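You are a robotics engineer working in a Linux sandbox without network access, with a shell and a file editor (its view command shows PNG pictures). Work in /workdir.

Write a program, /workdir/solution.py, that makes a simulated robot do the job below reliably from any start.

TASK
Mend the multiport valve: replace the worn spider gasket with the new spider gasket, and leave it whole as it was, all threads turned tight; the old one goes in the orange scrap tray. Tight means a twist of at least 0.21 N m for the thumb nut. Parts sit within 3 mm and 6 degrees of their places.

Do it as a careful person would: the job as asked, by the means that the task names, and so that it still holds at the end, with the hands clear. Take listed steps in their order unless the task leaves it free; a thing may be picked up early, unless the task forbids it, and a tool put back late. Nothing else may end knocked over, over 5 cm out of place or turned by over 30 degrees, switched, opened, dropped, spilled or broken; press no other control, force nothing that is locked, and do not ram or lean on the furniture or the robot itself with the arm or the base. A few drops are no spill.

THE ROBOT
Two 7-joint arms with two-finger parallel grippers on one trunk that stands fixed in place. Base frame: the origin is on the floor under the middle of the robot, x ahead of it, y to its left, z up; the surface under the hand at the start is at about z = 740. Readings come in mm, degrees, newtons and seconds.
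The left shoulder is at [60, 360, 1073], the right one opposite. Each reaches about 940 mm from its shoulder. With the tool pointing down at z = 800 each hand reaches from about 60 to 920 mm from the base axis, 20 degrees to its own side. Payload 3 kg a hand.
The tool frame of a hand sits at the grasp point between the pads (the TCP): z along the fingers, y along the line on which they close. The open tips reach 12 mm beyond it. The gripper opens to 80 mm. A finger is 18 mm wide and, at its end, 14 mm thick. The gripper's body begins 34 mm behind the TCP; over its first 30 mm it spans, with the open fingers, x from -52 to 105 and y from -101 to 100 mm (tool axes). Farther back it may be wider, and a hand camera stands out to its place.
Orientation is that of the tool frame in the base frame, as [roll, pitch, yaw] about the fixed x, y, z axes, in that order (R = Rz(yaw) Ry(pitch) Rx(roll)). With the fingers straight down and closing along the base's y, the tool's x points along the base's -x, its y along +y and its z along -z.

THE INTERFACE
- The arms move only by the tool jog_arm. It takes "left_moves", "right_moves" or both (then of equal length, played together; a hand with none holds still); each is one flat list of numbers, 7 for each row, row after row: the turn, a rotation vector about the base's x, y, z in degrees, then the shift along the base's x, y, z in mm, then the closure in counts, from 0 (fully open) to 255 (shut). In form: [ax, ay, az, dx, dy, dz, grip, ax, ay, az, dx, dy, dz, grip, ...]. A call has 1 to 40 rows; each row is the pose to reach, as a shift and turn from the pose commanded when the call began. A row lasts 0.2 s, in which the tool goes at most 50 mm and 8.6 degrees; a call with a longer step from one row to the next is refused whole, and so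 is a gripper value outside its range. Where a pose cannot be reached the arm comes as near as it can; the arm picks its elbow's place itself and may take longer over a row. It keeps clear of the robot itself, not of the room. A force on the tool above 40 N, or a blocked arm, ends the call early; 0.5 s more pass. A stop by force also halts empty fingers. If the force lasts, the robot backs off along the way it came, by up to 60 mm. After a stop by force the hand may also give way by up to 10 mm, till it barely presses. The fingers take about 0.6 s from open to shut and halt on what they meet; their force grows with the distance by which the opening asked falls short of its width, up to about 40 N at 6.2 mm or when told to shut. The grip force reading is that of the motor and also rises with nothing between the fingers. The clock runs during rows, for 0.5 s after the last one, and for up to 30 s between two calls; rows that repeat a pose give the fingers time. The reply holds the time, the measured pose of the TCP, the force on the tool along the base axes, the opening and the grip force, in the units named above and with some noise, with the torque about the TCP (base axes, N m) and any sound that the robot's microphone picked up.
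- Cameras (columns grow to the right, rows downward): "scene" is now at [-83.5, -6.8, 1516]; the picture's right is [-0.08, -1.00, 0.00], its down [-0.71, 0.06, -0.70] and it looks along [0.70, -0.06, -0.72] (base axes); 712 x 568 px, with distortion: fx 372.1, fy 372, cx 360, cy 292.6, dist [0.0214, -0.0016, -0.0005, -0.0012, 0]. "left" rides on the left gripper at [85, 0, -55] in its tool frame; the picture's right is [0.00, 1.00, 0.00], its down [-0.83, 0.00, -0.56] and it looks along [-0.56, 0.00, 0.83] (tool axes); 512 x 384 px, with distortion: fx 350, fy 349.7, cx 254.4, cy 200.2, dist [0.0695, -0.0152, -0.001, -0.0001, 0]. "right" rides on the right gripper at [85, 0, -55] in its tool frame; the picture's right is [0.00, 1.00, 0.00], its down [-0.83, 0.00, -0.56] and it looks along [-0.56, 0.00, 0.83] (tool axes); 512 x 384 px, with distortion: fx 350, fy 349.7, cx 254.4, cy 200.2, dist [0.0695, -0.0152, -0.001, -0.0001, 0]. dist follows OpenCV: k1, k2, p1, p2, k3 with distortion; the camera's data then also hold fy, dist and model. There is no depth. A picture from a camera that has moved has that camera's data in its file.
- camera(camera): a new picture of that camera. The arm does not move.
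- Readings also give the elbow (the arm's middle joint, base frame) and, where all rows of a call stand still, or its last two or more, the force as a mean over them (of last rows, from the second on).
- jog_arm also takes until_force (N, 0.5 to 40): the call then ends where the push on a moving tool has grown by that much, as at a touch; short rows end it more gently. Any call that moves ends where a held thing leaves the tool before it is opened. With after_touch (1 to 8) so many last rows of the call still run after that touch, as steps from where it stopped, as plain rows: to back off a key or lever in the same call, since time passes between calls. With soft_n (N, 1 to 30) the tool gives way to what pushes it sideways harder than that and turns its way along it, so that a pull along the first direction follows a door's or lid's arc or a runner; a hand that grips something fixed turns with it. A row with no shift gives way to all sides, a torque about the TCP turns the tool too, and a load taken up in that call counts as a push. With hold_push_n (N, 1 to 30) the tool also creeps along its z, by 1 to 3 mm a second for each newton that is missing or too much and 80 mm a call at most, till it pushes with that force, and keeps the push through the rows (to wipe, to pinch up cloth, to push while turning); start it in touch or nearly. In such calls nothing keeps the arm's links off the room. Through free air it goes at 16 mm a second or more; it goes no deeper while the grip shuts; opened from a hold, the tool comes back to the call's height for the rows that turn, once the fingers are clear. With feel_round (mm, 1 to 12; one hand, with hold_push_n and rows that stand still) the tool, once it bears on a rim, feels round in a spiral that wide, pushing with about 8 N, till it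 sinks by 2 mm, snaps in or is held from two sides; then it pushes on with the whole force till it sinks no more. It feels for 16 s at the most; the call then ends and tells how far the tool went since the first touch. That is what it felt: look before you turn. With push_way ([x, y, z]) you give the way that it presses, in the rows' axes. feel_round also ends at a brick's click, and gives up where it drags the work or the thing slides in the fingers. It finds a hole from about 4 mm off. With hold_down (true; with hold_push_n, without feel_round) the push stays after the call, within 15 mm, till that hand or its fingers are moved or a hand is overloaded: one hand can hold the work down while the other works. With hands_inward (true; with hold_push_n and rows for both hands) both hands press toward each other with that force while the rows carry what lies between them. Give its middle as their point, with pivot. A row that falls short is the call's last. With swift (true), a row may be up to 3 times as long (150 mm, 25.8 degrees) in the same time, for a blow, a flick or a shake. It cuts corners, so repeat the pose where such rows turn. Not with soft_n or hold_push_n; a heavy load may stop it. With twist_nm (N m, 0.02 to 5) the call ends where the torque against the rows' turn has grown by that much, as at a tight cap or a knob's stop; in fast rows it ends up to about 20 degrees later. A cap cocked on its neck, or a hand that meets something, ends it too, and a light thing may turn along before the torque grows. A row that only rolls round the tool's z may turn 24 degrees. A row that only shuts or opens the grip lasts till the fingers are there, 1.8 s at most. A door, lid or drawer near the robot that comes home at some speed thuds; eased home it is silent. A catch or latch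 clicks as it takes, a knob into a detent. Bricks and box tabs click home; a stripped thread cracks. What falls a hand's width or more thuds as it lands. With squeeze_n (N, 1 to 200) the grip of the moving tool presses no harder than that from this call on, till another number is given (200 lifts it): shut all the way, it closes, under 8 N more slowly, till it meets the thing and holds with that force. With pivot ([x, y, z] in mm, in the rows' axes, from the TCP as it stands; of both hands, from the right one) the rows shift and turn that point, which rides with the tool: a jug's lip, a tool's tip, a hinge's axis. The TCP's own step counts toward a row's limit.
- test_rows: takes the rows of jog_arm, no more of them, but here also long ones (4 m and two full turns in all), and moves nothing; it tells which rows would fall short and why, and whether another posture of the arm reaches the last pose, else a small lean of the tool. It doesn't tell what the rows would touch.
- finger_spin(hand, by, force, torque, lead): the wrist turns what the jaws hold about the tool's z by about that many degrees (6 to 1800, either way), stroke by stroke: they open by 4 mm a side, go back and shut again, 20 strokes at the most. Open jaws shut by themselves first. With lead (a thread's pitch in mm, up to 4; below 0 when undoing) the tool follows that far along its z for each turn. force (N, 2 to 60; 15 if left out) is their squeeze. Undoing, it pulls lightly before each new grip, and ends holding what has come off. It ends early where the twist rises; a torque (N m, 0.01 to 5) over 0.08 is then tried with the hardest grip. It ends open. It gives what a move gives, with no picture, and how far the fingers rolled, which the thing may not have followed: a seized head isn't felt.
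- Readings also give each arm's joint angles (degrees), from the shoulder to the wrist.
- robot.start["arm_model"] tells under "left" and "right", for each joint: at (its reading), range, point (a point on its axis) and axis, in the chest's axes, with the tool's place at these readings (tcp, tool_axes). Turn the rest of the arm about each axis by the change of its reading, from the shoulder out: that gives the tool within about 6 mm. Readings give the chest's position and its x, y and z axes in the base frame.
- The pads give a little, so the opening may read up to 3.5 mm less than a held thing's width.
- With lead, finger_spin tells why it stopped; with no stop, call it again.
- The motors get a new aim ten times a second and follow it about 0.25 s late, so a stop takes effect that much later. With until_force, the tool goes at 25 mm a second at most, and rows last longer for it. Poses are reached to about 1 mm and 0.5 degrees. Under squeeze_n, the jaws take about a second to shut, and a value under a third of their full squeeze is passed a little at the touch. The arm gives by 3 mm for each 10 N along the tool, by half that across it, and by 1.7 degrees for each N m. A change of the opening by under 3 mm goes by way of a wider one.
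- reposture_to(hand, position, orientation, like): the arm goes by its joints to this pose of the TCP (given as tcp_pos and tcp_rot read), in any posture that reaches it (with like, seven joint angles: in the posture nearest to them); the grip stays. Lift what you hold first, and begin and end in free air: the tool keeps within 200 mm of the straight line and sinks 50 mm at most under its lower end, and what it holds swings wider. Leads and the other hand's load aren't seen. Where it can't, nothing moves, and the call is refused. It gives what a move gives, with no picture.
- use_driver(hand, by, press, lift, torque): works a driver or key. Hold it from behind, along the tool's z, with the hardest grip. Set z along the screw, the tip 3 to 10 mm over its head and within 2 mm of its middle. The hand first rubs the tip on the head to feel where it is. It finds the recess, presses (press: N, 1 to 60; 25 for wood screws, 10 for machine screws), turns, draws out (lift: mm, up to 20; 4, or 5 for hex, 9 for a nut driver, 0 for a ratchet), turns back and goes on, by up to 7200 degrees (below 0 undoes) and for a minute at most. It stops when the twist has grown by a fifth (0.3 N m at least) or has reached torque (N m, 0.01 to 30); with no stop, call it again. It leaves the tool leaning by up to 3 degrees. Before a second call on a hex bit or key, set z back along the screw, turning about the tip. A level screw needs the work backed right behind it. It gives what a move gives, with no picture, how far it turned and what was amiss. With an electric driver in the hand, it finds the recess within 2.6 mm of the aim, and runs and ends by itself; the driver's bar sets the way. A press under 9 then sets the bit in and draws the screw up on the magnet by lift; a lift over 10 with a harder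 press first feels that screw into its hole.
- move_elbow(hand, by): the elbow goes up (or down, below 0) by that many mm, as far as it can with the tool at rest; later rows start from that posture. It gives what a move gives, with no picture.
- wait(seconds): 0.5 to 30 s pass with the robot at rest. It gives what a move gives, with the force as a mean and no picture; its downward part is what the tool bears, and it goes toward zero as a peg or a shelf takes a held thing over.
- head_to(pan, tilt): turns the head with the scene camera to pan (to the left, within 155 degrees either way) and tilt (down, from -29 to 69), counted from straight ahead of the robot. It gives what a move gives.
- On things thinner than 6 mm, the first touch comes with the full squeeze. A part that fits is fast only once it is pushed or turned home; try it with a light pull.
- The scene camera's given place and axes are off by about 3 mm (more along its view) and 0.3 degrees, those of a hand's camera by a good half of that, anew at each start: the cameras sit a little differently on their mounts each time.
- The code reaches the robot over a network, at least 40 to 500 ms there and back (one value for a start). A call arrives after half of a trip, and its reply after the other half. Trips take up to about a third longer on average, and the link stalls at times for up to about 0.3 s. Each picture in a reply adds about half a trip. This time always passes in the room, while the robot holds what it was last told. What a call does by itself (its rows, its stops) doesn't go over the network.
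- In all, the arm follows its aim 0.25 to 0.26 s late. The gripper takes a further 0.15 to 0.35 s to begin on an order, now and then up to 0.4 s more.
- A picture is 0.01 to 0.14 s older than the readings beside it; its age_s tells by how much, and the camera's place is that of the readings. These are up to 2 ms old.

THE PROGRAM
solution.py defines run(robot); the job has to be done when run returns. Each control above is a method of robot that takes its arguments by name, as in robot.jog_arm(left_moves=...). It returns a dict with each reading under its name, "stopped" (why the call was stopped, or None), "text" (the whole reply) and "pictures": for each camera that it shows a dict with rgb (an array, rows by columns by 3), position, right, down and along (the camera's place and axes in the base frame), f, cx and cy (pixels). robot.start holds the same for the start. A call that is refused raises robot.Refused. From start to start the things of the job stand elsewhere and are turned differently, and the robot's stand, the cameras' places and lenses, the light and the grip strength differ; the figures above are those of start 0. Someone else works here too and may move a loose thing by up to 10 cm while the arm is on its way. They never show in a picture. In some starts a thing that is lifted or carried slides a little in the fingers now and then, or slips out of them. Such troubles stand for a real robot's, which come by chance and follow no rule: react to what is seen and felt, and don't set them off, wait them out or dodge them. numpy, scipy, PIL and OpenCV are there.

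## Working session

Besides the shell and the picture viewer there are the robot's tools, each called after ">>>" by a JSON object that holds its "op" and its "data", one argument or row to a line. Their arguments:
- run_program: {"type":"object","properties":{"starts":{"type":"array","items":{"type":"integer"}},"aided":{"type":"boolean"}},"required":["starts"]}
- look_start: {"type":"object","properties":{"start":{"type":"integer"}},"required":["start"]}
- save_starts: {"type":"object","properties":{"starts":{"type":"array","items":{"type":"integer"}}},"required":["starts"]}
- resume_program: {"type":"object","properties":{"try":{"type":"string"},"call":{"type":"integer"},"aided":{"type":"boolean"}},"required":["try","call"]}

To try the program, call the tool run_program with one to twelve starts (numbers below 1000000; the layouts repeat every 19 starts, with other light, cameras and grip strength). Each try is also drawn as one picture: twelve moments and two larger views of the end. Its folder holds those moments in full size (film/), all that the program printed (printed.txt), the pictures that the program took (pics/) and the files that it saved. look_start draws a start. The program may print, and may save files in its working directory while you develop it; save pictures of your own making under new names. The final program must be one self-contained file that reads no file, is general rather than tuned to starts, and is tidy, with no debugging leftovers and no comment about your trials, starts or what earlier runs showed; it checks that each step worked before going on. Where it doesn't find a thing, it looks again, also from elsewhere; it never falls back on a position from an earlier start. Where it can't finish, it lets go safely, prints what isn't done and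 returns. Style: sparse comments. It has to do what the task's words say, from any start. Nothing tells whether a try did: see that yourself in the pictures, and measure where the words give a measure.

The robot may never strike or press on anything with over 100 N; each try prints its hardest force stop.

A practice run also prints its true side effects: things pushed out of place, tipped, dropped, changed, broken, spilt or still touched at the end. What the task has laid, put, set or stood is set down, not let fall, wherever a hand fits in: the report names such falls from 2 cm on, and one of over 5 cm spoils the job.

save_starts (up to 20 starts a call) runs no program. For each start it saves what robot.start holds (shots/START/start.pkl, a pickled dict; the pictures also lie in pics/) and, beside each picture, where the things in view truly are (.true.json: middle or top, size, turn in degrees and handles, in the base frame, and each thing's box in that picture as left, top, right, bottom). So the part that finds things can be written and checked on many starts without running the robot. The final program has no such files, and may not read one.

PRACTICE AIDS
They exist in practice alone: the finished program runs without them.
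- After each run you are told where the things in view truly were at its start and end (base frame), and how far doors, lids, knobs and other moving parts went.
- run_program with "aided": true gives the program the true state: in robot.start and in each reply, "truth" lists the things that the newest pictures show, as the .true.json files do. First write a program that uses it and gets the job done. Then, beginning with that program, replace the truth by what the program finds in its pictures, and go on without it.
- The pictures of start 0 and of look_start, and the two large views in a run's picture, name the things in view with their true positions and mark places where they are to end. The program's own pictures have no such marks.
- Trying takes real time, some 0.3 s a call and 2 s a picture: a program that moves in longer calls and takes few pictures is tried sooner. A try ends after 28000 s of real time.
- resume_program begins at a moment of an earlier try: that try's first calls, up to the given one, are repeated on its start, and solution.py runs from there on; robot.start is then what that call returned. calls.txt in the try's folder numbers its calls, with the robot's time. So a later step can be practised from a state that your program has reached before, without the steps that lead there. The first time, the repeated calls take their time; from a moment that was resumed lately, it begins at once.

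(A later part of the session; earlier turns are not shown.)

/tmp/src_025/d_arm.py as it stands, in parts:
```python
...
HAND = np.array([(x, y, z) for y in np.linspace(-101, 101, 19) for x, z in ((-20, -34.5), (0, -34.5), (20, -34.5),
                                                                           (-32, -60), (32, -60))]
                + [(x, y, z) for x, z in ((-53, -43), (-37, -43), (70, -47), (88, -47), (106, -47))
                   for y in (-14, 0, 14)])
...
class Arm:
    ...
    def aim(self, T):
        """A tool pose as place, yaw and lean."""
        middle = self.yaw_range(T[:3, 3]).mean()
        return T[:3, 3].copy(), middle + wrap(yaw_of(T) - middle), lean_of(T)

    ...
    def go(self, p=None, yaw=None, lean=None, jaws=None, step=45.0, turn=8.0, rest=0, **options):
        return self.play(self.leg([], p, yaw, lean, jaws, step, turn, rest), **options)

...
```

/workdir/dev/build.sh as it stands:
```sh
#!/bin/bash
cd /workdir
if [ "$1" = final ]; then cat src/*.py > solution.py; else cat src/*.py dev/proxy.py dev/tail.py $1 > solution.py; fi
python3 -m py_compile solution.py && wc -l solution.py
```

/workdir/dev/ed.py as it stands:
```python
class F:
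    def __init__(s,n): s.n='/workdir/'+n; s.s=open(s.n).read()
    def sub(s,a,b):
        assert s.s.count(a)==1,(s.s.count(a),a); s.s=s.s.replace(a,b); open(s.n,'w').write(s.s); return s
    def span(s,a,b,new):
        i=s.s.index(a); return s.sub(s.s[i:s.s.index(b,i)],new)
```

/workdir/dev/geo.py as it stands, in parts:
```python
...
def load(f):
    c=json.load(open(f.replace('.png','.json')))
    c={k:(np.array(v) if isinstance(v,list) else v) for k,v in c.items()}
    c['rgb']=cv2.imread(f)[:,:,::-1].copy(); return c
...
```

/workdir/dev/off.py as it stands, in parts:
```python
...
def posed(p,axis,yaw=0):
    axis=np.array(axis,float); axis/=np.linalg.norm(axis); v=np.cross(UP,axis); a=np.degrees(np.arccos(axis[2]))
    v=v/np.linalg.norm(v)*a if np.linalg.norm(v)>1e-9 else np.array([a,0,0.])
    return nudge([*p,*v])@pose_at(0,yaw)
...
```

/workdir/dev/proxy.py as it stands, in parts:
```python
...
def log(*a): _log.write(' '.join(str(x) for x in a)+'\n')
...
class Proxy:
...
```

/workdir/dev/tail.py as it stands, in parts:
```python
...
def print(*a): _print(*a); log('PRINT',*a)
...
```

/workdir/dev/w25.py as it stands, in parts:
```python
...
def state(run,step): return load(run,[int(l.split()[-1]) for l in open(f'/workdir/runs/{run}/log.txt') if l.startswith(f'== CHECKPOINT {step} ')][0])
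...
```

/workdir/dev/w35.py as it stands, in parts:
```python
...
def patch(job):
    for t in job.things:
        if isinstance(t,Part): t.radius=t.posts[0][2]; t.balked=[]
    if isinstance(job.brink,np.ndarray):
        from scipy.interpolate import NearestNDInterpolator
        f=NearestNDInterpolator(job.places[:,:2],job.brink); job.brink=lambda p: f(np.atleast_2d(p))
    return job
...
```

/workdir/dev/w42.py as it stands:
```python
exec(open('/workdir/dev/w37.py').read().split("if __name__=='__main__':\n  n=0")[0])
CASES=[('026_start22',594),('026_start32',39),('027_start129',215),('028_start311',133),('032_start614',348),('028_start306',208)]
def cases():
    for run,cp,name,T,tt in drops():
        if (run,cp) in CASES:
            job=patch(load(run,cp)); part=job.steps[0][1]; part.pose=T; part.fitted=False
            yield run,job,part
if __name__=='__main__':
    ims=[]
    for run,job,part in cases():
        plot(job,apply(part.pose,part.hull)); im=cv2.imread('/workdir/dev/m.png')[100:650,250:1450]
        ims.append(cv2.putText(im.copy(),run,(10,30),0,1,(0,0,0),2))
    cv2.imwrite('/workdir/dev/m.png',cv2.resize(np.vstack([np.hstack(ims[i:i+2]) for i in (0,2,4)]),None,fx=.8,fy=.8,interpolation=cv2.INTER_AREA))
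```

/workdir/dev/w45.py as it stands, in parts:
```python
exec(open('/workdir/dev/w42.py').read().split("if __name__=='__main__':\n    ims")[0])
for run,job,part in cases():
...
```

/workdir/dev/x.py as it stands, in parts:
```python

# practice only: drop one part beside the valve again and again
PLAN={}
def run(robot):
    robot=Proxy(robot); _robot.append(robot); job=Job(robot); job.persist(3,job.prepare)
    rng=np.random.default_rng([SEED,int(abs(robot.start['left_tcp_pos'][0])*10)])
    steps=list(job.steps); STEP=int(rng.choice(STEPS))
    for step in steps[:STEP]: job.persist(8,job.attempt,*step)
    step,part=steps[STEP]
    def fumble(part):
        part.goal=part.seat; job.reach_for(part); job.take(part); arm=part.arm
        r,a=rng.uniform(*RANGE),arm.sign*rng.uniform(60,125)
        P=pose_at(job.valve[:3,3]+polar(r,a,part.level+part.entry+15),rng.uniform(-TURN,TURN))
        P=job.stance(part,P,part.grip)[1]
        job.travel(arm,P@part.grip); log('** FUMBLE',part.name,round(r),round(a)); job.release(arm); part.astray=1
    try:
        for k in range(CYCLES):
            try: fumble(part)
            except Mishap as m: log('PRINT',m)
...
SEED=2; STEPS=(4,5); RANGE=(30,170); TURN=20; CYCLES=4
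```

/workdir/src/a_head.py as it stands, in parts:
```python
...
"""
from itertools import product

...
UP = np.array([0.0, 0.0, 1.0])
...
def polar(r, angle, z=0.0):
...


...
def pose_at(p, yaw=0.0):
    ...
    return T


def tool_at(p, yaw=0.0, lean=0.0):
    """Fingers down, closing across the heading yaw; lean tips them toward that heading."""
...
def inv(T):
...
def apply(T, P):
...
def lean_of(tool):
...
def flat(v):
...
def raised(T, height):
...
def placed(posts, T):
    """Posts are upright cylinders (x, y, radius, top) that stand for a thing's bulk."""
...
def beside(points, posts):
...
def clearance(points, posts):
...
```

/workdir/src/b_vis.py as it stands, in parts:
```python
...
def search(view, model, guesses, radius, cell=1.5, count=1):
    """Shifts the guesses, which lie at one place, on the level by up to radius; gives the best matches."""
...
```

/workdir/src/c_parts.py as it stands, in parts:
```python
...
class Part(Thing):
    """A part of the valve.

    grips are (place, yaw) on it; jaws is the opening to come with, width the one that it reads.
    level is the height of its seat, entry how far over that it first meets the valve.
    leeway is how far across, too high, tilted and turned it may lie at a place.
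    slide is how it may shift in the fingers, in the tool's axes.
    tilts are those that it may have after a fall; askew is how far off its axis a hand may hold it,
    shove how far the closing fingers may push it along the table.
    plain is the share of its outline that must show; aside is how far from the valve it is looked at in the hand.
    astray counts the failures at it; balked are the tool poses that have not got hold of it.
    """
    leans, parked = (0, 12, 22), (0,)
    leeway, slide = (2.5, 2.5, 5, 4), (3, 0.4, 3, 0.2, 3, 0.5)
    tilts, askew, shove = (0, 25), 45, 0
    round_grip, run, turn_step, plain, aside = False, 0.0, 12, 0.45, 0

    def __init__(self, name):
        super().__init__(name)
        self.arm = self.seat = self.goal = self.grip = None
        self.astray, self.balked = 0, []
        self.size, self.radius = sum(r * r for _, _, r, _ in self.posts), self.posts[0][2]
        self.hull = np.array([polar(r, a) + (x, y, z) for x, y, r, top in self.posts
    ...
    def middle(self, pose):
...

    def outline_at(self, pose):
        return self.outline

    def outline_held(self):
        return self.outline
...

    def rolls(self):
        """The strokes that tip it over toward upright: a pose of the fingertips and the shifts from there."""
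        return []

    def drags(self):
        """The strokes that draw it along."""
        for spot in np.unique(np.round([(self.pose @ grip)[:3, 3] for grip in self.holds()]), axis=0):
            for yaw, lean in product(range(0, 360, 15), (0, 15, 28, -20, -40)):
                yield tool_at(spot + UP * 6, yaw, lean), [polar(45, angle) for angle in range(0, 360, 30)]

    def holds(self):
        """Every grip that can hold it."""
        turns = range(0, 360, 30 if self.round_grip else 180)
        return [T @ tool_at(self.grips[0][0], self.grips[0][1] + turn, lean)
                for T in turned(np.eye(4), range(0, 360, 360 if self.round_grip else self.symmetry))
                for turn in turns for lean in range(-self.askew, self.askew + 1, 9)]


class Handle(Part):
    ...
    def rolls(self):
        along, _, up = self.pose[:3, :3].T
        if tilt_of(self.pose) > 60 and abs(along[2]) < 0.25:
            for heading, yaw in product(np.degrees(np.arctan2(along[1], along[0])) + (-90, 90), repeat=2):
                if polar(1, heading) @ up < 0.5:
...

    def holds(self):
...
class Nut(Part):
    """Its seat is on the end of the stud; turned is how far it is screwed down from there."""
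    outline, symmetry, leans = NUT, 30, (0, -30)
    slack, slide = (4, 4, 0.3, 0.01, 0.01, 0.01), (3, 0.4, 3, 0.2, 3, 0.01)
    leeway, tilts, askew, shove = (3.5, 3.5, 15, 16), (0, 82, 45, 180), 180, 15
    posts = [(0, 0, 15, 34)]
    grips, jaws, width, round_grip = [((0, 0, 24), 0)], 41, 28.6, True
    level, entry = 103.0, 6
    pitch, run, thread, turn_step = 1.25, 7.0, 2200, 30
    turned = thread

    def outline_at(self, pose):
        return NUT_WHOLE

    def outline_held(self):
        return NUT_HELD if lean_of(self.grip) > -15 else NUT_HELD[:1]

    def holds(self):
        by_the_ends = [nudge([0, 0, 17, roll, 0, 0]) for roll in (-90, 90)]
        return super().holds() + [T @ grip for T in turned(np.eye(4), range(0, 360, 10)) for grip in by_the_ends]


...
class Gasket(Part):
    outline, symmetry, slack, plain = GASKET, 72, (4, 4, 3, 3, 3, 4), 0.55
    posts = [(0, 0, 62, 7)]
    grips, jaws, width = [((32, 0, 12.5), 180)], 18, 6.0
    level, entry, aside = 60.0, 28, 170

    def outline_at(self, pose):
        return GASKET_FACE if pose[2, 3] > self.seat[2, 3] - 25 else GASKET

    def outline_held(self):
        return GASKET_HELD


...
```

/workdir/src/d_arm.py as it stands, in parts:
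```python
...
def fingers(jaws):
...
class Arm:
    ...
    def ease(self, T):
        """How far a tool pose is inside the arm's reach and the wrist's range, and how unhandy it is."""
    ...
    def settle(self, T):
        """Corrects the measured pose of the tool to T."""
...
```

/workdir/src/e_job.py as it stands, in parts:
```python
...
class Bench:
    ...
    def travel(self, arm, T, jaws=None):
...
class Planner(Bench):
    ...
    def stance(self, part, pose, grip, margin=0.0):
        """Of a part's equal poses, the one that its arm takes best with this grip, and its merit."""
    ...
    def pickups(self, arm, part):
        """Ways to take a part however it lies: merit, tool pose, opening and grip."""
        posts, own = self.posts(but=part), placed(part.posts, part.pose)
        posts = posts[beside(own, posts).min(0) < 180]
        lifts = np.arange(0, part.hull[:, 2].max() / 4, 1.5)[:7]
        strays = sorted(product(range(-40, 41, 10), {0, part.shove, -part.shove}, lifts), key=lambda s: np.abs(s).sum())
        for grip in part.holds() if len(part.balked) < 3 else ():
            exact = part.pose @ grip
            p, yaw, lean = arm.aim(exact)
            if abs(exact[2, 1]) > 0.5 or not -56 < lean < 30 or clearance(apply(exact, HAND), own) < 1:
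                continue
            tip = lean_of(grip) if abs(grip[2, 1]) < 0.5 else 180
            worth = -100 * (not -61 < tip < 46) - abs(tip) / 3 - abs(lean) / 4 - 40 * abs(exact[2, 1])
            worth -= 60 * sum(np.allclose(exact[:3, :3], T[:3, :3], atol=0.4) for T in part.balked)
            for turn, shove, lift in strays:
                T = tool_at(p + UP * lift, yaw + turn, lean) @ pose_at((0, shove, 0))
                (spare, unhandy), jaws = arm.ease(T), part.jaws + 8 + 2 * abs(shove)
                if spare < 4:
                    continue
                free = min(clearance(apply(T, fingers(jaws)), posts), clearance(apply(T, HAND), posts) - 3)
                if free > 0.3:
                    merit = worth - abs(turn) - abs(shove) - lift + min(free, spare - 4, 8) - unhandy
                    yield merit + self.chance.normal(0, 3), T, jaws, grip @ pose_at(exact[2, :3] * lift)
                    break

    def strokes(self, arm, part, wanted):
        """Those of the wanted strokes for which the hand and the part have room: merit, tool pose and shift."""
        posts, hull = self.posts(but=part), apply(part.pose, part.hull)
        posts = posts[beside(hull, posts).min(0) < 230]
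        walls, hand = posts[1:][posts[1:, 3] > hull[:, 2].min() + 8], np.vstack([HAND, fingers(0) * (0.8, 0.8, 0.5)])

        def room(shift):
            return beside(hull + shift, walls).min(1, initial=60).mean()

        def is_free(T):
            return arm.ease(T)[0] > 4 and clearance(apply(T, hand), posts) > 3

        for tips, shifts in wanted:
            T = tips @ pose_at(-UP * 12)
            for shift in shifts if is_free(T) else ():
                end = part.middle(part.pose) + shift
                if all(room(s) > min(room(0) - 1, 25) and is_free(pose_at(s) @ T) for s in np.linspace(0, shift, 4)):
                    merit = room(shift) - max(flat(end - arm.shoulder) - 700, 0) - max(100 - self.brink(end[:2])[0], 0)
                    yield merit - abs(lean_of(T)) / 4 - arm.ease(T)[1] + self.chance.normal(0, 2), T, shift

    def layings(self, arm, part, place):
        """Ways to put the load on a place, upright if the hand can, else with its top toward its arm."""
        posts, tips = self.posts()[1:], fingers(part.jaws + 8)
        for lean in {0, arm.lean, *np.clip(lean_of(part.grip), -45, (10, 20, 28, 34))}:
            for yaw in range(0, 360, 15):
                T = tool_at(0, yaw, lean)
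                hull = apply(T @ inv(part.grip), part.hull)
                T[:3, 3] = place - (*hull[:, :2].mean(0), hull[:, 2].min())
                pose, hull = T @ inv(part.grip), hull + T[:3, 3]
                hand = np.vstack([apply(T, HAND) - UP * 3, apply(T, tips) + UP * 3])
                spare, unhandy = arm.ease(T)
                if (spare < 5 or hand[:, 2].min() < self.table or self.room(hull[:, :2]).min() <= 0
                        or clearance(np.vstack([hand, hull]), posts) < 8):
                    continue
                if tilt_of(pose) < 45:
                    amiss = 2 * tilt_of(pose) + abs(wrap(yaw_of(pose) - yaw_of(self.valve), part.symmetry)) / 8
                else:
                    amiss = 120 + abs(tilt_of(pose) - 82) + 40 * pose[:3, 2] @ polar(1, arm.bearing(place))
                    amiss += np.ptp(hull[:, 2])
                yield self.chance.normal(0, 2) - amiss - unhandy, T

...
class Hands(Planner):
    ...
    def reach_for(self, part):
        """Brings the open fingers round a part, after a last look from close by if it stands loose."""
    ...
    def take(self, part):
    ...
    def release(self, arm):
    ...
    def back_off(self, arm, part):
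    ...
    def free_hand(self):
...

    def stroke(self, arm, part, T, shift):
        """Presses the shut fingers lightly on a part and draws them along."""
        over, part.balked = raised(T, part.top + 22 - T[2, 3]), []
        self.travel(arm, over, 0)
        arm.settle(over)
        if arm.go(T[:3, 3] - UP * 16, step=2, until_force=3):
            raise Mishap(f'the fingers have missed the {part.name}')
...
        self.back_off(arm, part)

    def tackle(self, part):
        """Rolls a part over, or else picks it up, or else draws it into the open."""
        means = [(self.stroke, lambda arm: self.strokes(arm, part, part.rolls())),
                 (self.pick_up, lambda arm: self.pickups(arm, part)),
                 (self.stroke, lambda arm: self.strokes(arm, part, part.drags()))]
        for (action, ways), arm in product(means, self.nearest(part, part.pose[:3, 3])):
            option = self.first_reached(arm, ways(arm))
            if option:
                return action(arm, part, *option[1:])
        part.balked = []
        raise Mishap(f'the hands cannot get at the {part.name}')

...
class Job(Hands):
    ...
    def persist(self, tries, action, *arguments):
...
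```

```bash
cd /workdir && cp -r src old/src_041 && python3 - <<'E'
import sys; sys.path.insert(0,'dev')
from ed import F
f=F('src/c_parts.py')
f.span('''    def rolls(self):
        """The strokes that tip''','''    def holds(self):
        """Every''','''    def rolls(self):
        """The strokes that tip it toward upright: a shift, and the tool poses and openings to begin it with."""
        return []

    def drags(self):
        """The strokes that draw it along, with the shut fingers or with one of the open ones behind it."""
        spots = {tuple(np.round(grip[:2, 3], -1)): apply(self.pose, grip[:3, 3]) for grip in self.holds()}
        hands = [(tool_at(0, yaw, lean) @ pose_at((0, 47 * side, -12)), 80 * abs(side))
                 for yaw, lean, side in product(range(0, 360, 15), (0, 15, 28, -20, -35, -46), (0, -1, 1))]
        for spot, heading in product(spots.values(), range(0, 360, 20)):
            behind = pose_at(spot - polar(self.width / 2 + 17, heading, self.hook))
            yield polar(55, heading), [(behind @ T, jaws) for T, jaws in hands]

''')
f.sub('''                    yield tool_at(apply(self.pose, UP * 12) + polar(17, heading, 12), yaw), [polar(18, heading)]''',
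'''                    yield polar(18, heading), [(tool_at(apply(self.pose, UP * 12) + polar(17, heading, 17), yaw), 0)]''')
f.sub('''    def outline_at(self, pose):
        return self.outline

''','''    def clearance(self, points):
        points = apply(inv(self.pose), points)
        return clearance(points[points[:, 2] > -3], np.array(self.posts))

    def outline_at(self, pose):
        return self.outline

''')
f.sub("    tilts, askew, shove = (0, 25), 45, 0","    tilts, askew, shove, hook = (0, 25, 50), 45, 0, 2")
f.sub("    shove how far the closing fingers may push it along the table.","    shove how far the closing fingers may push it along the table, hook how far below a grip they draw it.")
f.sub("    level, entry, aside = 60.0, 28, 170","    level, entry, aside, hook = 60.0, 28, 170, 12")
f=F('src/e_job.py')
f.span("    def strokes(self","    def layings(self",'''    def strokes(self, arm, part, wanted):
        """Those of the wanted strokes for which the hand and the part have room: merit, tool pose, opening, shift."""
        posts, hull = self.posts(but=part), apply(part.pose, part.hull)
        posts = posts[beside(hull, posts).min(0) < 230]
        walls = posts[1:][posts[1:, 3] > hull[:, 2].min() + 8]

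        def room(shift):
            return beside(hull + shift, walls).min(1, initial=60).mean()

        def is_free(T, jaws):
            return arm.spare(T) > 4 and clearance(apply(T, np.vstack([HAND, fingers(jaws)])), posts) > 2

        for shift, hands in wanted:
            way, end = np.linspace(0, shift, 5), part.middle(part.pose) + shift
            if min(map(room, way)) < min(room(0) - 1, 25):
                continue
            worth = room(shift) - max(flat(end - arm.shoulder) - 700, 0) - max(100 - self.brink(end[:2])[0], 0)
            for T, jaws in hands:
                if all(is_free(pose_at(s) @ T, jaws) for s in way[::2]) and part.clearance(apply(T, HAND)) > 3:
                    spare, unhandy = arm.ease(T)
                    if spare > 4:
                        yield worth - abs(lean_of(T)) / 4 - jaws / 10 - unhandy + self.chance.normal(0, 2), T, jaws, shift

''')
f.sub('''        posts, own = self.posts(but=part), placed(part.posts, part.pose)
        posts = posts[beside(own, posts).min(0) < 180]''','''        posts = self.posts(but=part)
        posts = posts[beside(apply(part.pose, part.hull), posts).min(0) < 170]''')
f.sub("clearance(apply(exact, HAND), own) < 1","part.clearance(apply(exact, HAND)) < 1")
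f.span("    def stroke(self","    def tackle(self",'''    def stroke(self, arm, part, T, jaws, shift):
        """Lowers the fingers at a part and draws them along; if they land on it, they press lightly."""
        over, part.balked = raised(T, part.top + 22 - T[2, 3]), []
        self.travel(arm, over, jaws)
        arm.settle(over)
        if arm.go(T[:3, 3], step=2, until_force=3):
            arm.go(arm.p + shift, step=3, until_force=10)
        else:
            arm.go(arm.p + shift, step=2, rest=5, hold_push_n=6, push_way=[0, 0, -1])
        self.back_off(arm, part)

''')
E
cat dev/w25.py | head -30
cat > dev/w46.py <<'E'
exec(open('/workdir/dev/w42.py').read().split("if __name__=='__main__':\n    ims")[0])
CASES+=[('041_start707',38)]
def more():
    yield from cases()
    for run,p,ax,yaw in (('040_start707',(823,-213,785),(0.3,-0.67,0.68),0),('040_start708',(739,-62,793),(-0.33,-0.78,0.53),20),('040_start703',(634,-213,795),(-0.38,-0.85,0.37),40),('040_start709',(713.4,-79.9,775.5),(0.42,-0.42,0.81),-35)):
        cp=max(int(re.search(r'state(\d+)',s)[1]) for s in glob.glob(f'/workdir/runs/{run}/state*'))
        job=patch(load(run,cp)); part=job.new; part.pose=posed(p,ax,yaw); part.fitted=False; yield run,job,part
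if __name__=='__main__':
  for run,job,part in more():
    if run=='041_start707': part.pose=posed((930.1,-198.4,748),(-0.87,-0.38,0.31))
    print(run,part.name,part.middle(part.pose))
    for arm in (job.left,job.right):
        t=time.time(); o=sorted(job.pickups(arm,part),key=lambda o:-o[0])
        if o: print('  P',arm.side,len(o),round(time.time()-t,1),'s',[(round(m),np.hstack(arm.aim(T)),j,round(lean_of(g))) for m,T,j,g in o[:1]])
        t=time.time(); o=sorted(job.strokes(arm,part,part.drags()),key=lambda o:-o[0])
        print('  D',arm.side,len(o),round(time.time()-t,1),'s',[(round(m),np.hstack(arm.aim(T)),j,s) for m,T,j,s in o[:1]])
E
timeout 550 python3 dev/w46.py
```

```text
exec(open('/workdir/dev/off.py').read())
def state(run,step): return load(run,[int(l.split()[-1]) for l in open(f'/workdir/runs/{run}/log.txt') if l.startswith(f'== CHECKPOINT {step} ')][0])
def plot(job,extra=[],out='/workdir/dev/m.png'):
    im=np.full((700,1700,3),255,np.uint8); uv=lambda p:(int(850-p[1]),int(1150-p[0]))
    for p in job.places: cv2.circle(im,uv(p),2,(150,220,150),-1)
    for x,y,r,t in job.posts()[1:]: cv2.circle(im,uv((x,y)),int(r),(0,0,0),1)
    for a in (job.left,job.right): cv2.circle(im,uv(a.shoulder),785,(255,0,0),1)
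    for p in extra: cv2.circle(im,uv(p),3,(0,0,255),-1)
    cv2.imwrite(out,im)
if __name__=='__main__':
    job=state('028_start316',5); plot(job)
    p=job.rotor
    for arm in (job.right,job.left):
        p.arm=arm; m,p.pose,p.grip=job.best_grip(p); print(arm.side,m,lean_of(p.grip))
        try: print(show(job.vacancy(p)))
        except Mishap as e: print(e)
026_start22 handle [684.7 216.5 756. ]
  D left 0 4.6 s []
  D right 0 1.0 s []
026_start32 thumb nut 1 [ 915.6 -143.1  751.9]
  D left 0 0.1 s []
  D right 0 0.1 s []
027_start129 thumb nut 3 [ 815.8 -352.2  756.8]
  D left 0 0.1 s []
  D right 0 1.4 s []
028_start306 worn gasket [743.2  32.9 780.8]
  P left 23 0.3 s [(-19, array([751.1,  63.2, 769.6,  71.7,  -8.9]), 26, 27)]
  D left 900 18.8 s [(-8, array([722.7,  35.1, 787.6,  45. ,   0. ]), 0, array([-9.6, 54.2,  0. ]))]
  P right 6 0.2 s [(-52, array([724.5,  22.5, 806.2,  72.6,   0.6]), 26, 36)]
  D right 210 12.2 s [(-76, array([676. , 105.4, 787.6,  45. ,   0. ]), 80, array([ 27.5, -47.6,   0. ]))]
028_start311 thumb nut 3 [847.7 -79.6 754.5]
  D left 0 0.1 s []
  D right 0 0.5 s []
032_start614 handle [705.  166.6 749.5]
  D left 85 9.4 s [(37, array([ 730.5,  155.3,  757.7, -105. ,   28. ]), 0, array([-42.1,  35.4,   0. ]))]
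  D right 0 3.3 s []
041_start707 handle [ 904.5 -193.9  720.4]
  D left 0 0.4 s []
  D right 0 1.7 s []
040_start707 new gasket [ 824.  -215.3  787.4]
  D left 0 0.4 s []
  P right 17 0.1 s [(-30, array([ 832.5, -242.5,  770.2,  -70. ,  -11.1]), 26, 36)]
  D right 169 12.2 s [(-13, array([ 769.9, -237.6,  788.7,  105. ,    0. ]), 80, array([-42.1, -35.4,   0. ]))]
040_start708 new gasket [737.8 -64.7 794.9]
  P left 6 0.0 s [(-38, array([ 722.7,  -84.7,  773. , -138.9,  -21.7]), 26, 36)]
  D left 175 7.3 s [(-22, array([719.6, -72.1, 795. ,  45. ,  28. ]), 0, array([-51.7,  18.8,   0. ]))]
  P right 5 0.0 s [(-20, array([722.7, -84.7, 773. ,  61.1,  21.7]), 26, -36)]
  D right 331 11.7 s [(41, array([736.6, -77.3, 771.6,  75. ,  28. ]), 0, array([-42.1, -35.4,   0. ]))]
040_start703 new gasket [ 632.7 -216.   796.3]
  D left 129 8.0 s [(-73, array([ 604.2, -174.4,  819.8,   30. ,   15. ]), 80, array([-51.7,  18.8,   0. ]))]
  P right 8 0.0 s [(-69, array([ 646.4, -219.6,  826.4,   85.7,   23. ]), 26, -45)]
  D right 893 21.7 s [(44, array([ 661.7, -206.8,  826.4,   30. ,    0. ]), 0, array([-42.1, -35.4,   0. ]))]
040_start709 new gasket [714.9 -81.4 778.3]
  D left 1 6.1 s [(-108, array([ 623.2,  -80.5,  798. , -105. ,  -20. ]), 80, array([55.,  0.,  0.]))]
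  P right 11 0.2 s [(-13, array([740.5, -99.2, 766.9, 143.1,  17.9]), 26, -18)]
  D right 866 11.8 s [(34, array([702.3, -99.4, 775.3,  75. ,  28. ]), 0, array([  9.6, -54.2,   0. ]))]
```

```bash
cd /workdir && cat > dev/w47.py <<'E'
exec(open('/workdir/dev/w46.py').read().split("if __name__=='__main__':\n  for run")[0])
ims=[]
for run,job,part in cases():
    if run=='041_start707':
        job=patch(load(run,38)); part=job.nuts[0]; part.fitted=False; part.pose=posed((930.1,-198.4,748),(-0.87,-0.38,0.31))
    if not isinstance(part,Nut): continue
    c=part.middle(part.pose); S=1.2
    im=np.full((500,600,3),255,np.uint8); uv=lambda p:(int(300-S*(p[1]-c[1])),int(220-S*(p[0]-c[0])))
    for x,y,r,t in job.posts(but=part)[1:]:
        cv2.circle(im,uv((x,y)),int(r*S),(0,0,0) if t>780 else (0,160,0),1)
    for a in (job.left,job.right): cv2.circle(im,uv(a.shoulder),int(884*S),(255,0,0),1)
    for p in apply(part.pose,part.hull): cv2.circle(im,uv(p),2,(0,0,255),-1)
    ims.append(cv2.putText(im,run,(10,30),0,.8,(0,0,0),2))
cv2.imwrite('/workdir/dev/m.png',np.vstack([np.hstack(ims[:2]),np.hstack(ims[2:])]))
E
python3 dev/w47.py
```

```text
(no output)
```

View /workdir/dev/m.png

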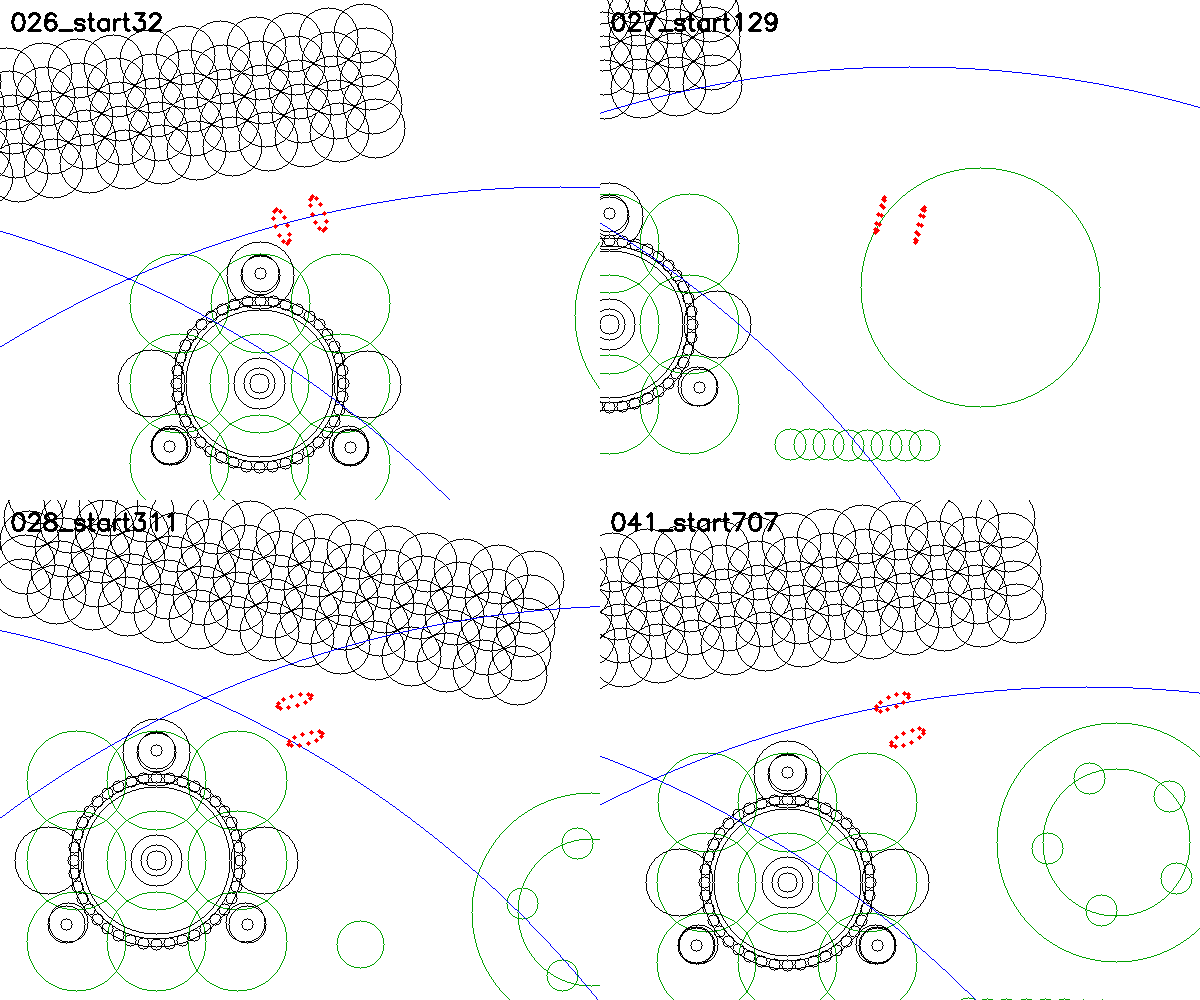

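```bash
cd /workdir && cat > dev/w48.py <<'E'
exec(open('/workdir/dev/w46.py').read().split("if __name__=='__main__':\n  for run")[0])
rng=np.random.default_rng(0)
for run,job,part in cases():
    if run=='041_start707':
        job=patch(load(run,38)); part=job.nuts[0]; part.fitted=False; part.pose=posed((930.1,-198.4,748),(-0.87,-0.38,0.31))
    if not isinstance(part,Nut) or '129' in run: continue
    posts=job.posts(but=part); c=apply(part.pose,(0,0,26)); posts=posts[beside(c[None],posts)[0]<200]
    print(run,c,'axis heading',np.degrees(np.arctan2(part.pose[1,2],part.pose[0,2])))
    for arm in (job.left,job.right):
      for shove in (0,15,-15,24,-24,47,-47):
        o=[]
        for yaw,lean,dz in product(range(0,360,6),range(-58,35,4),(0,4,8)):
            T=tool_at(c+UP*dz,yaw,lean)@pose_at((0,shove,-4))
            if arm.spare(T)<-5: continue
            e=arm.ease(T)[0]; h=clearance(apply(T,HAND),posts); f=clearance(apply(T,fingers(min(80,45+2*abs(shove)))),posts)
            o.append((min(e,h,f+3),e,h,f,yaw,lean,dz))
        if o and max(o)[0]>-3: print('  ',arm.side,shove,np.array(max(o)),sum(x[0]>2 for x in o))
E
timeout 550 python3 dev/w48.py
```

```text
026_start32 [ 912.8 -135.1  754.8] axis heading 109.20397350550006
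028_start311 [839.4 -82.  757.1] axis heading -163.64418289898276
   left 47 [ -2.9  -2.9  -2.6  13.3 132.  -34.    8. ] 0
   right 0 [  4.5   8.6   4.5  13.8 144.  -26.    8. ] 2
   right 15 [  6.2  14.9   6.2  13.8 138.  -26.    8. ] 18
   right -15 [-0.3  4.1 -0.3  9.5  0.  10.   8. ] 0
   right 24 [  9.5  10.4   9.5  14.6 132.  -18.    8. ] 44
   right -24 [ 4.5  7.   4.5  9.5  0.  10.   8. ] 3
   right 47 [ 11.5  43.4  11.5  14.2 144.  -22.    8. ] 154
   right -47 [ 17.4  17.4  18.3  15.5 354.   10.    8. ] 91
041_start707 [ 907.5 -208.3  756.1] axis heading -156.40517943011852
   right 15 [ -1.1   1.   -1.1  12.6 150.  -26.    8. ] 0
   right -15 [-2.3  0.6 -2.3  6.1 42.  34.   8. ] 0
   right 24 [  3.3   3.4   3.3  12.6 144.  -26.    8. ] 1
   right -24 [ 0.5  1.7  0.5  6.1 36.  34.   8. ] 0
   right 47 [  9.1  12.    9.1   8.3 138.  -22.    8. ] 61
   right -47 [ 5.6  5.6  6.1 12.3 18.  30.   8. ] 2
```

```bash
cd /workdir && python3 - <<'E'
import sys; sys.path.insert(0,'dev')
from ed import F
f=F('src/c_parts.py')
f.span('''        hands = [(tool_at(0, yaw, lean) @''','''    def holds(self):
        """Every''','''        hands = [(tool_at(0, yaw, lean) @ pose_at((0, 47 * side, -12)), 80 * abs(side))
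                 for yaw, lean, side in product(range(0, 360, 12), range(-44, 34, 11), (0, -1, 1))]
        for spot, heading in product(spots.values(), range(0, 360, 20)):
            tips = [spot - polar(back, heading, self.hook) for back in (self.width / 2 + 17, self.width / 3)]
            yield polar(55, heading), ((pose_at(p) @ T, jaws) for p, (T, jaws) in product(tips, hands))

''')
f.sub("with the shut fingers or with one of the open ones behind it.","with the shut fingers or with one of the open ones.")
f.sub("tilts, askew, shove, hook = (0, 25, 50), 45, 0, 2","tilts, askew, shoves, hook = (0, 25, 50), 45, (0,), 0")
f.sub("    shove how far","    shoves how far")
f.sub("leeway, tilts, askew, shove = (3.5, 3.5, 15, 16), (0, 82, 45, 180), 180, 15","leeway, tilts, askew, shoves = (3.5, 3.5, 15, 16), (0, 82, 45, 180), 180, (0, 13, -13, 22, -22)")
f=F('src/e_job.py')
f.sub("{0, part.shove, -part.shove}","part.shoves")
f.sub("part.jaws + 8 + 2 * abs(shove)","min(part.jaws + 8 + 2 * abs(shove), 80)")
f.span("        def is_free(T, jaws):","    def layings(self",'''        def worth(shift):
            end = part.middle(part.pose) + shift
            return room(shift) - max(flat(end - arm.shoulder) - 700, 0) - max(100 - self.brink(end[:2])[0], 0)

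        def is_free(T, jaws, way):
            hand = apply(T, np.vstack([HAND, fingers(jaws)]))
            return (all(arm.spare(pose_at(s) @ T) > 4 and clearance(hand + s, posts) > 2 for s in way)
                    and part.clearance(apply(T, HAND)) > 3 and arm.ease(T)[0] > 4)

        options = []
        for shift, hands in sorted(wanted, key=lambda stroke: self.chance.normal(0, 3) - worth(stroke[0])):
            way = np.linspace(0, shift, 5)
            if len(options) < 30 and min(map(room, way)) > min(room(0) - 1, 25):
                options += [(worth(shift) - abs(lean_of(T)) / 4 - jaws / 10 - arm.ease(T)[1], T, jaws, shift)
                            for T, jaws in islice((hand for hand in hands if is_free(*hand, way)), 15)]
        return options

''')
F('src/a_head.py').sub("import product","import islice, product")
F('dev/w46.py').sub("    if run=='041_start707': part.pose=posed((930.1,-198.4,748),(-0.87,-0.38,0.31))","    if run=='041_start707': job=patch(load(run,38)); part=job.nuts[0]; part.fitted=False; part.pose=posed((930.1,-198.4,748),(-0.87,-0.38,0.31))")
E
timeout 550 python3 dev/w46.py
```

```text
026_start22 handle [684.7 216.5 756. ]
  D left 0 15.8 s []
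  D right 0 4.3 s []
026_start32 thumb nut 1 [ 915.6 -143.1  751.9]
  D left 0 0.2 s []
  D right 0 0.3 s []
027_start129 thumb nut 3 [ 815.8 -352.2  756.8]
  D left 0 0.5 s []
  D right 0 4.8 s []
028_start306 worn gasket [743.2  32.9 780.8]
  P left 23 0.3 s [(-15, array([ 751.1,   63.2,  769.6, -108.3,    8.9]), 26, -27)]
  D left 30 0.7 s [(-18, array([780. ,  20.8, 776. , -96. ,  22. ]), 0, array([-9.6, 54.2,  0. ]))]
  P right 6 0.2 s [(-53, array([724.5,  22.5, 806.2,  72.6,   9.7]), 26, 45)]
  D right 35 6.7 s [(-73, array([709.2,  72.1, 787.6,  96. ,   0. ]), 0, array([ 27.5, -47.6,   0. ]))]
028_start311 thumb nut 3 [847.7 -79.6 754.5]
  D left 0 0.4 s []
  P right 1 3.2 s [(-240, array([832.5, -95.5, 759. , 136.4, -24.6]), 80, 179)]
  D right 15 1.9 s [(-52, array([ 850.5, -120.4,  765.6,   -0. ,   22. ]), 80, array([-42.1, -35.4,   0. ]))]
032_start614 handle [705.  166.6 749.5]
  D left 30 2.8 s [(47, array([ 743.8,  161.1,  757.6, -108. ,   22. ]), 0, array([-9.6, 54.2,  0. ]))]
  D right 0 10.1 s []
041_start707 thumb nut 1 [ 915.3 -204.9  753.3]
  D left 0 0.3 s []
  D right 2 0.9 s [(-151, array([ 882.4, -230.9,  764.4,  144. ,  -22. ]), 80, array([  9.6, -54.2,   0. ]))]
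040_start707 new gasket [ 824.  -215.3  787.4]
  D left 0 2.8 s []
  P right 17 0.1 s [(-30, array([ 832.5, -242.5,  770.2,  -70. ,  -11.1]), 26, 36)]
  D right 40 3.0 s [(-10, array([ 834.2, -243.5,  769.9,   96. ,   11. ]), 0, array([-42.1, -35.4,   0. ]))]
040_start708 new gasket [737.8 -64.7 794.9]
  P left 6 0.0 s [(-40, array([ 722.7,  -84.7,  773. , -138.9,  -30.8]), 26, 27)]
  D left 30 1.0 s [(-21, array([720.6, -71.4, 795.5,  48. ,  22. ]), 0, array([-51.7,  18.8,   0. ]))]
  P right 5 0.1 s [(-25, array([722.7, -84.7, 773. ,  61.1,  21.7]), 26, -36)]
  D right 30 0.9 s [(47, array([759.9, -69.4, 817.9,  24. ,  11. ]), 0, array([-27.5, -47.6,   0. ]))]
040_start703 new gasket [ 632.7 -216.   796.3]
  D left 32 3.7 s [(-71, array([ 597.1, -220.5,  783.7,   24. ,   33. ]), 0, array([-51.7,  18.8,   0. ]))]
  P right 8 0.0 s [(-69, array([ 646.4, -219.6,  826.4,   85.7,   23. ]), 26, -45)]
  D right 30 1.0 s [(42, array([ 661.7, -206.8,  826.4,   -0. ,    0. ]), 0, array([-42.1, -35.4,   0. ]))]
040_start709 new gasket [714.9 -81.4 778.3]
  D left 14 22.0 s [(-84, array([740.5, -64.8, 782.7, -48. ,  11. ]), 0, array([42.1, 35.4,  0. ]))]
  P right 11 0.3 s [(-15, array([740.5, -99.2, 766.9, 143.1,  17.9]), 26, -18)]
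  D right 35 1.4 s [(34, array([703.5, -96.3, 776.5,  84. ,  11. ]), 0, array([  9.6, -54.2,   0. ]))]
```

```bash
cd /workdir && cat > dev/x9.py <<'E'

# practice only: drop one part beside the valve again and again, and get hold of it again
def run(robot):
    robot=Proxy(robot); _robot.append(robot); job=Job(robot); job.persist(3,job.prepare)
    rng=np.random.default_rng([SEED,int(abs(robot.start['left_tcp_pos'][0])*10)])
    key=tuple(int(round(v/10)*10) for v in job.valve[:2,3])
    STEP,RANGE,ANG=PLAN.get(key,PLAN[None]); k=-1
    def grab(part):
        part.goal=part.seat
        if not part.arm.load: job.reach_for(part); job.take(part)
    try:
        for _ in range(STEP): job.persist(8,job.attempt,*job.steps[0]); del job.steps[0]
        step,part=job.steps[0]; job.persist(8,job.attempt,grab,part)
        for k in range(CYCLES):
            arm=part.arm
            for _ in range(100):
                r,a=rng.uniform(*RANGE),arm.sign*rng.uniform(*ANG)
                P=pose_at(job.valve[:3,3]+polar(r,a,part.level+part.entry+15),rng.uniform(-TURN,TURN))
                m,P=job.stance(part,P,part.grip)
                if m>0: break
            try: job.travel(arm,P@part.grip); log('** FUMBLE',part.name,round(r),round(a)); job.release(arm)
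            except Mishap as m: log('PRINT',m)
            part.astray=1; job.free_hand(); n=robot.n
            job.persist(8,job.attempt,grab,part); print('RECOVERED',part.name,k,robot.n-n)
    except Impasse as m: print('LOST',k,m)
    job.persist(4,job.clear_away)
E
cp dev/x9.py dev/x.py && echo "SEED=3; TURN=30; CYCLES=6; G=(6,(70,130),(55,125)); N=(1,(110,140),(30,70)); H=(0,(90,150),(40,90)); PLAN={None:G,(730,40):N,(730,-110):N,(680,-60):N,(780,-60):H,(780,40):H}" >> dev/x.py && dev/build.sh dev/x.py
```

```text
1772 solution.py
```

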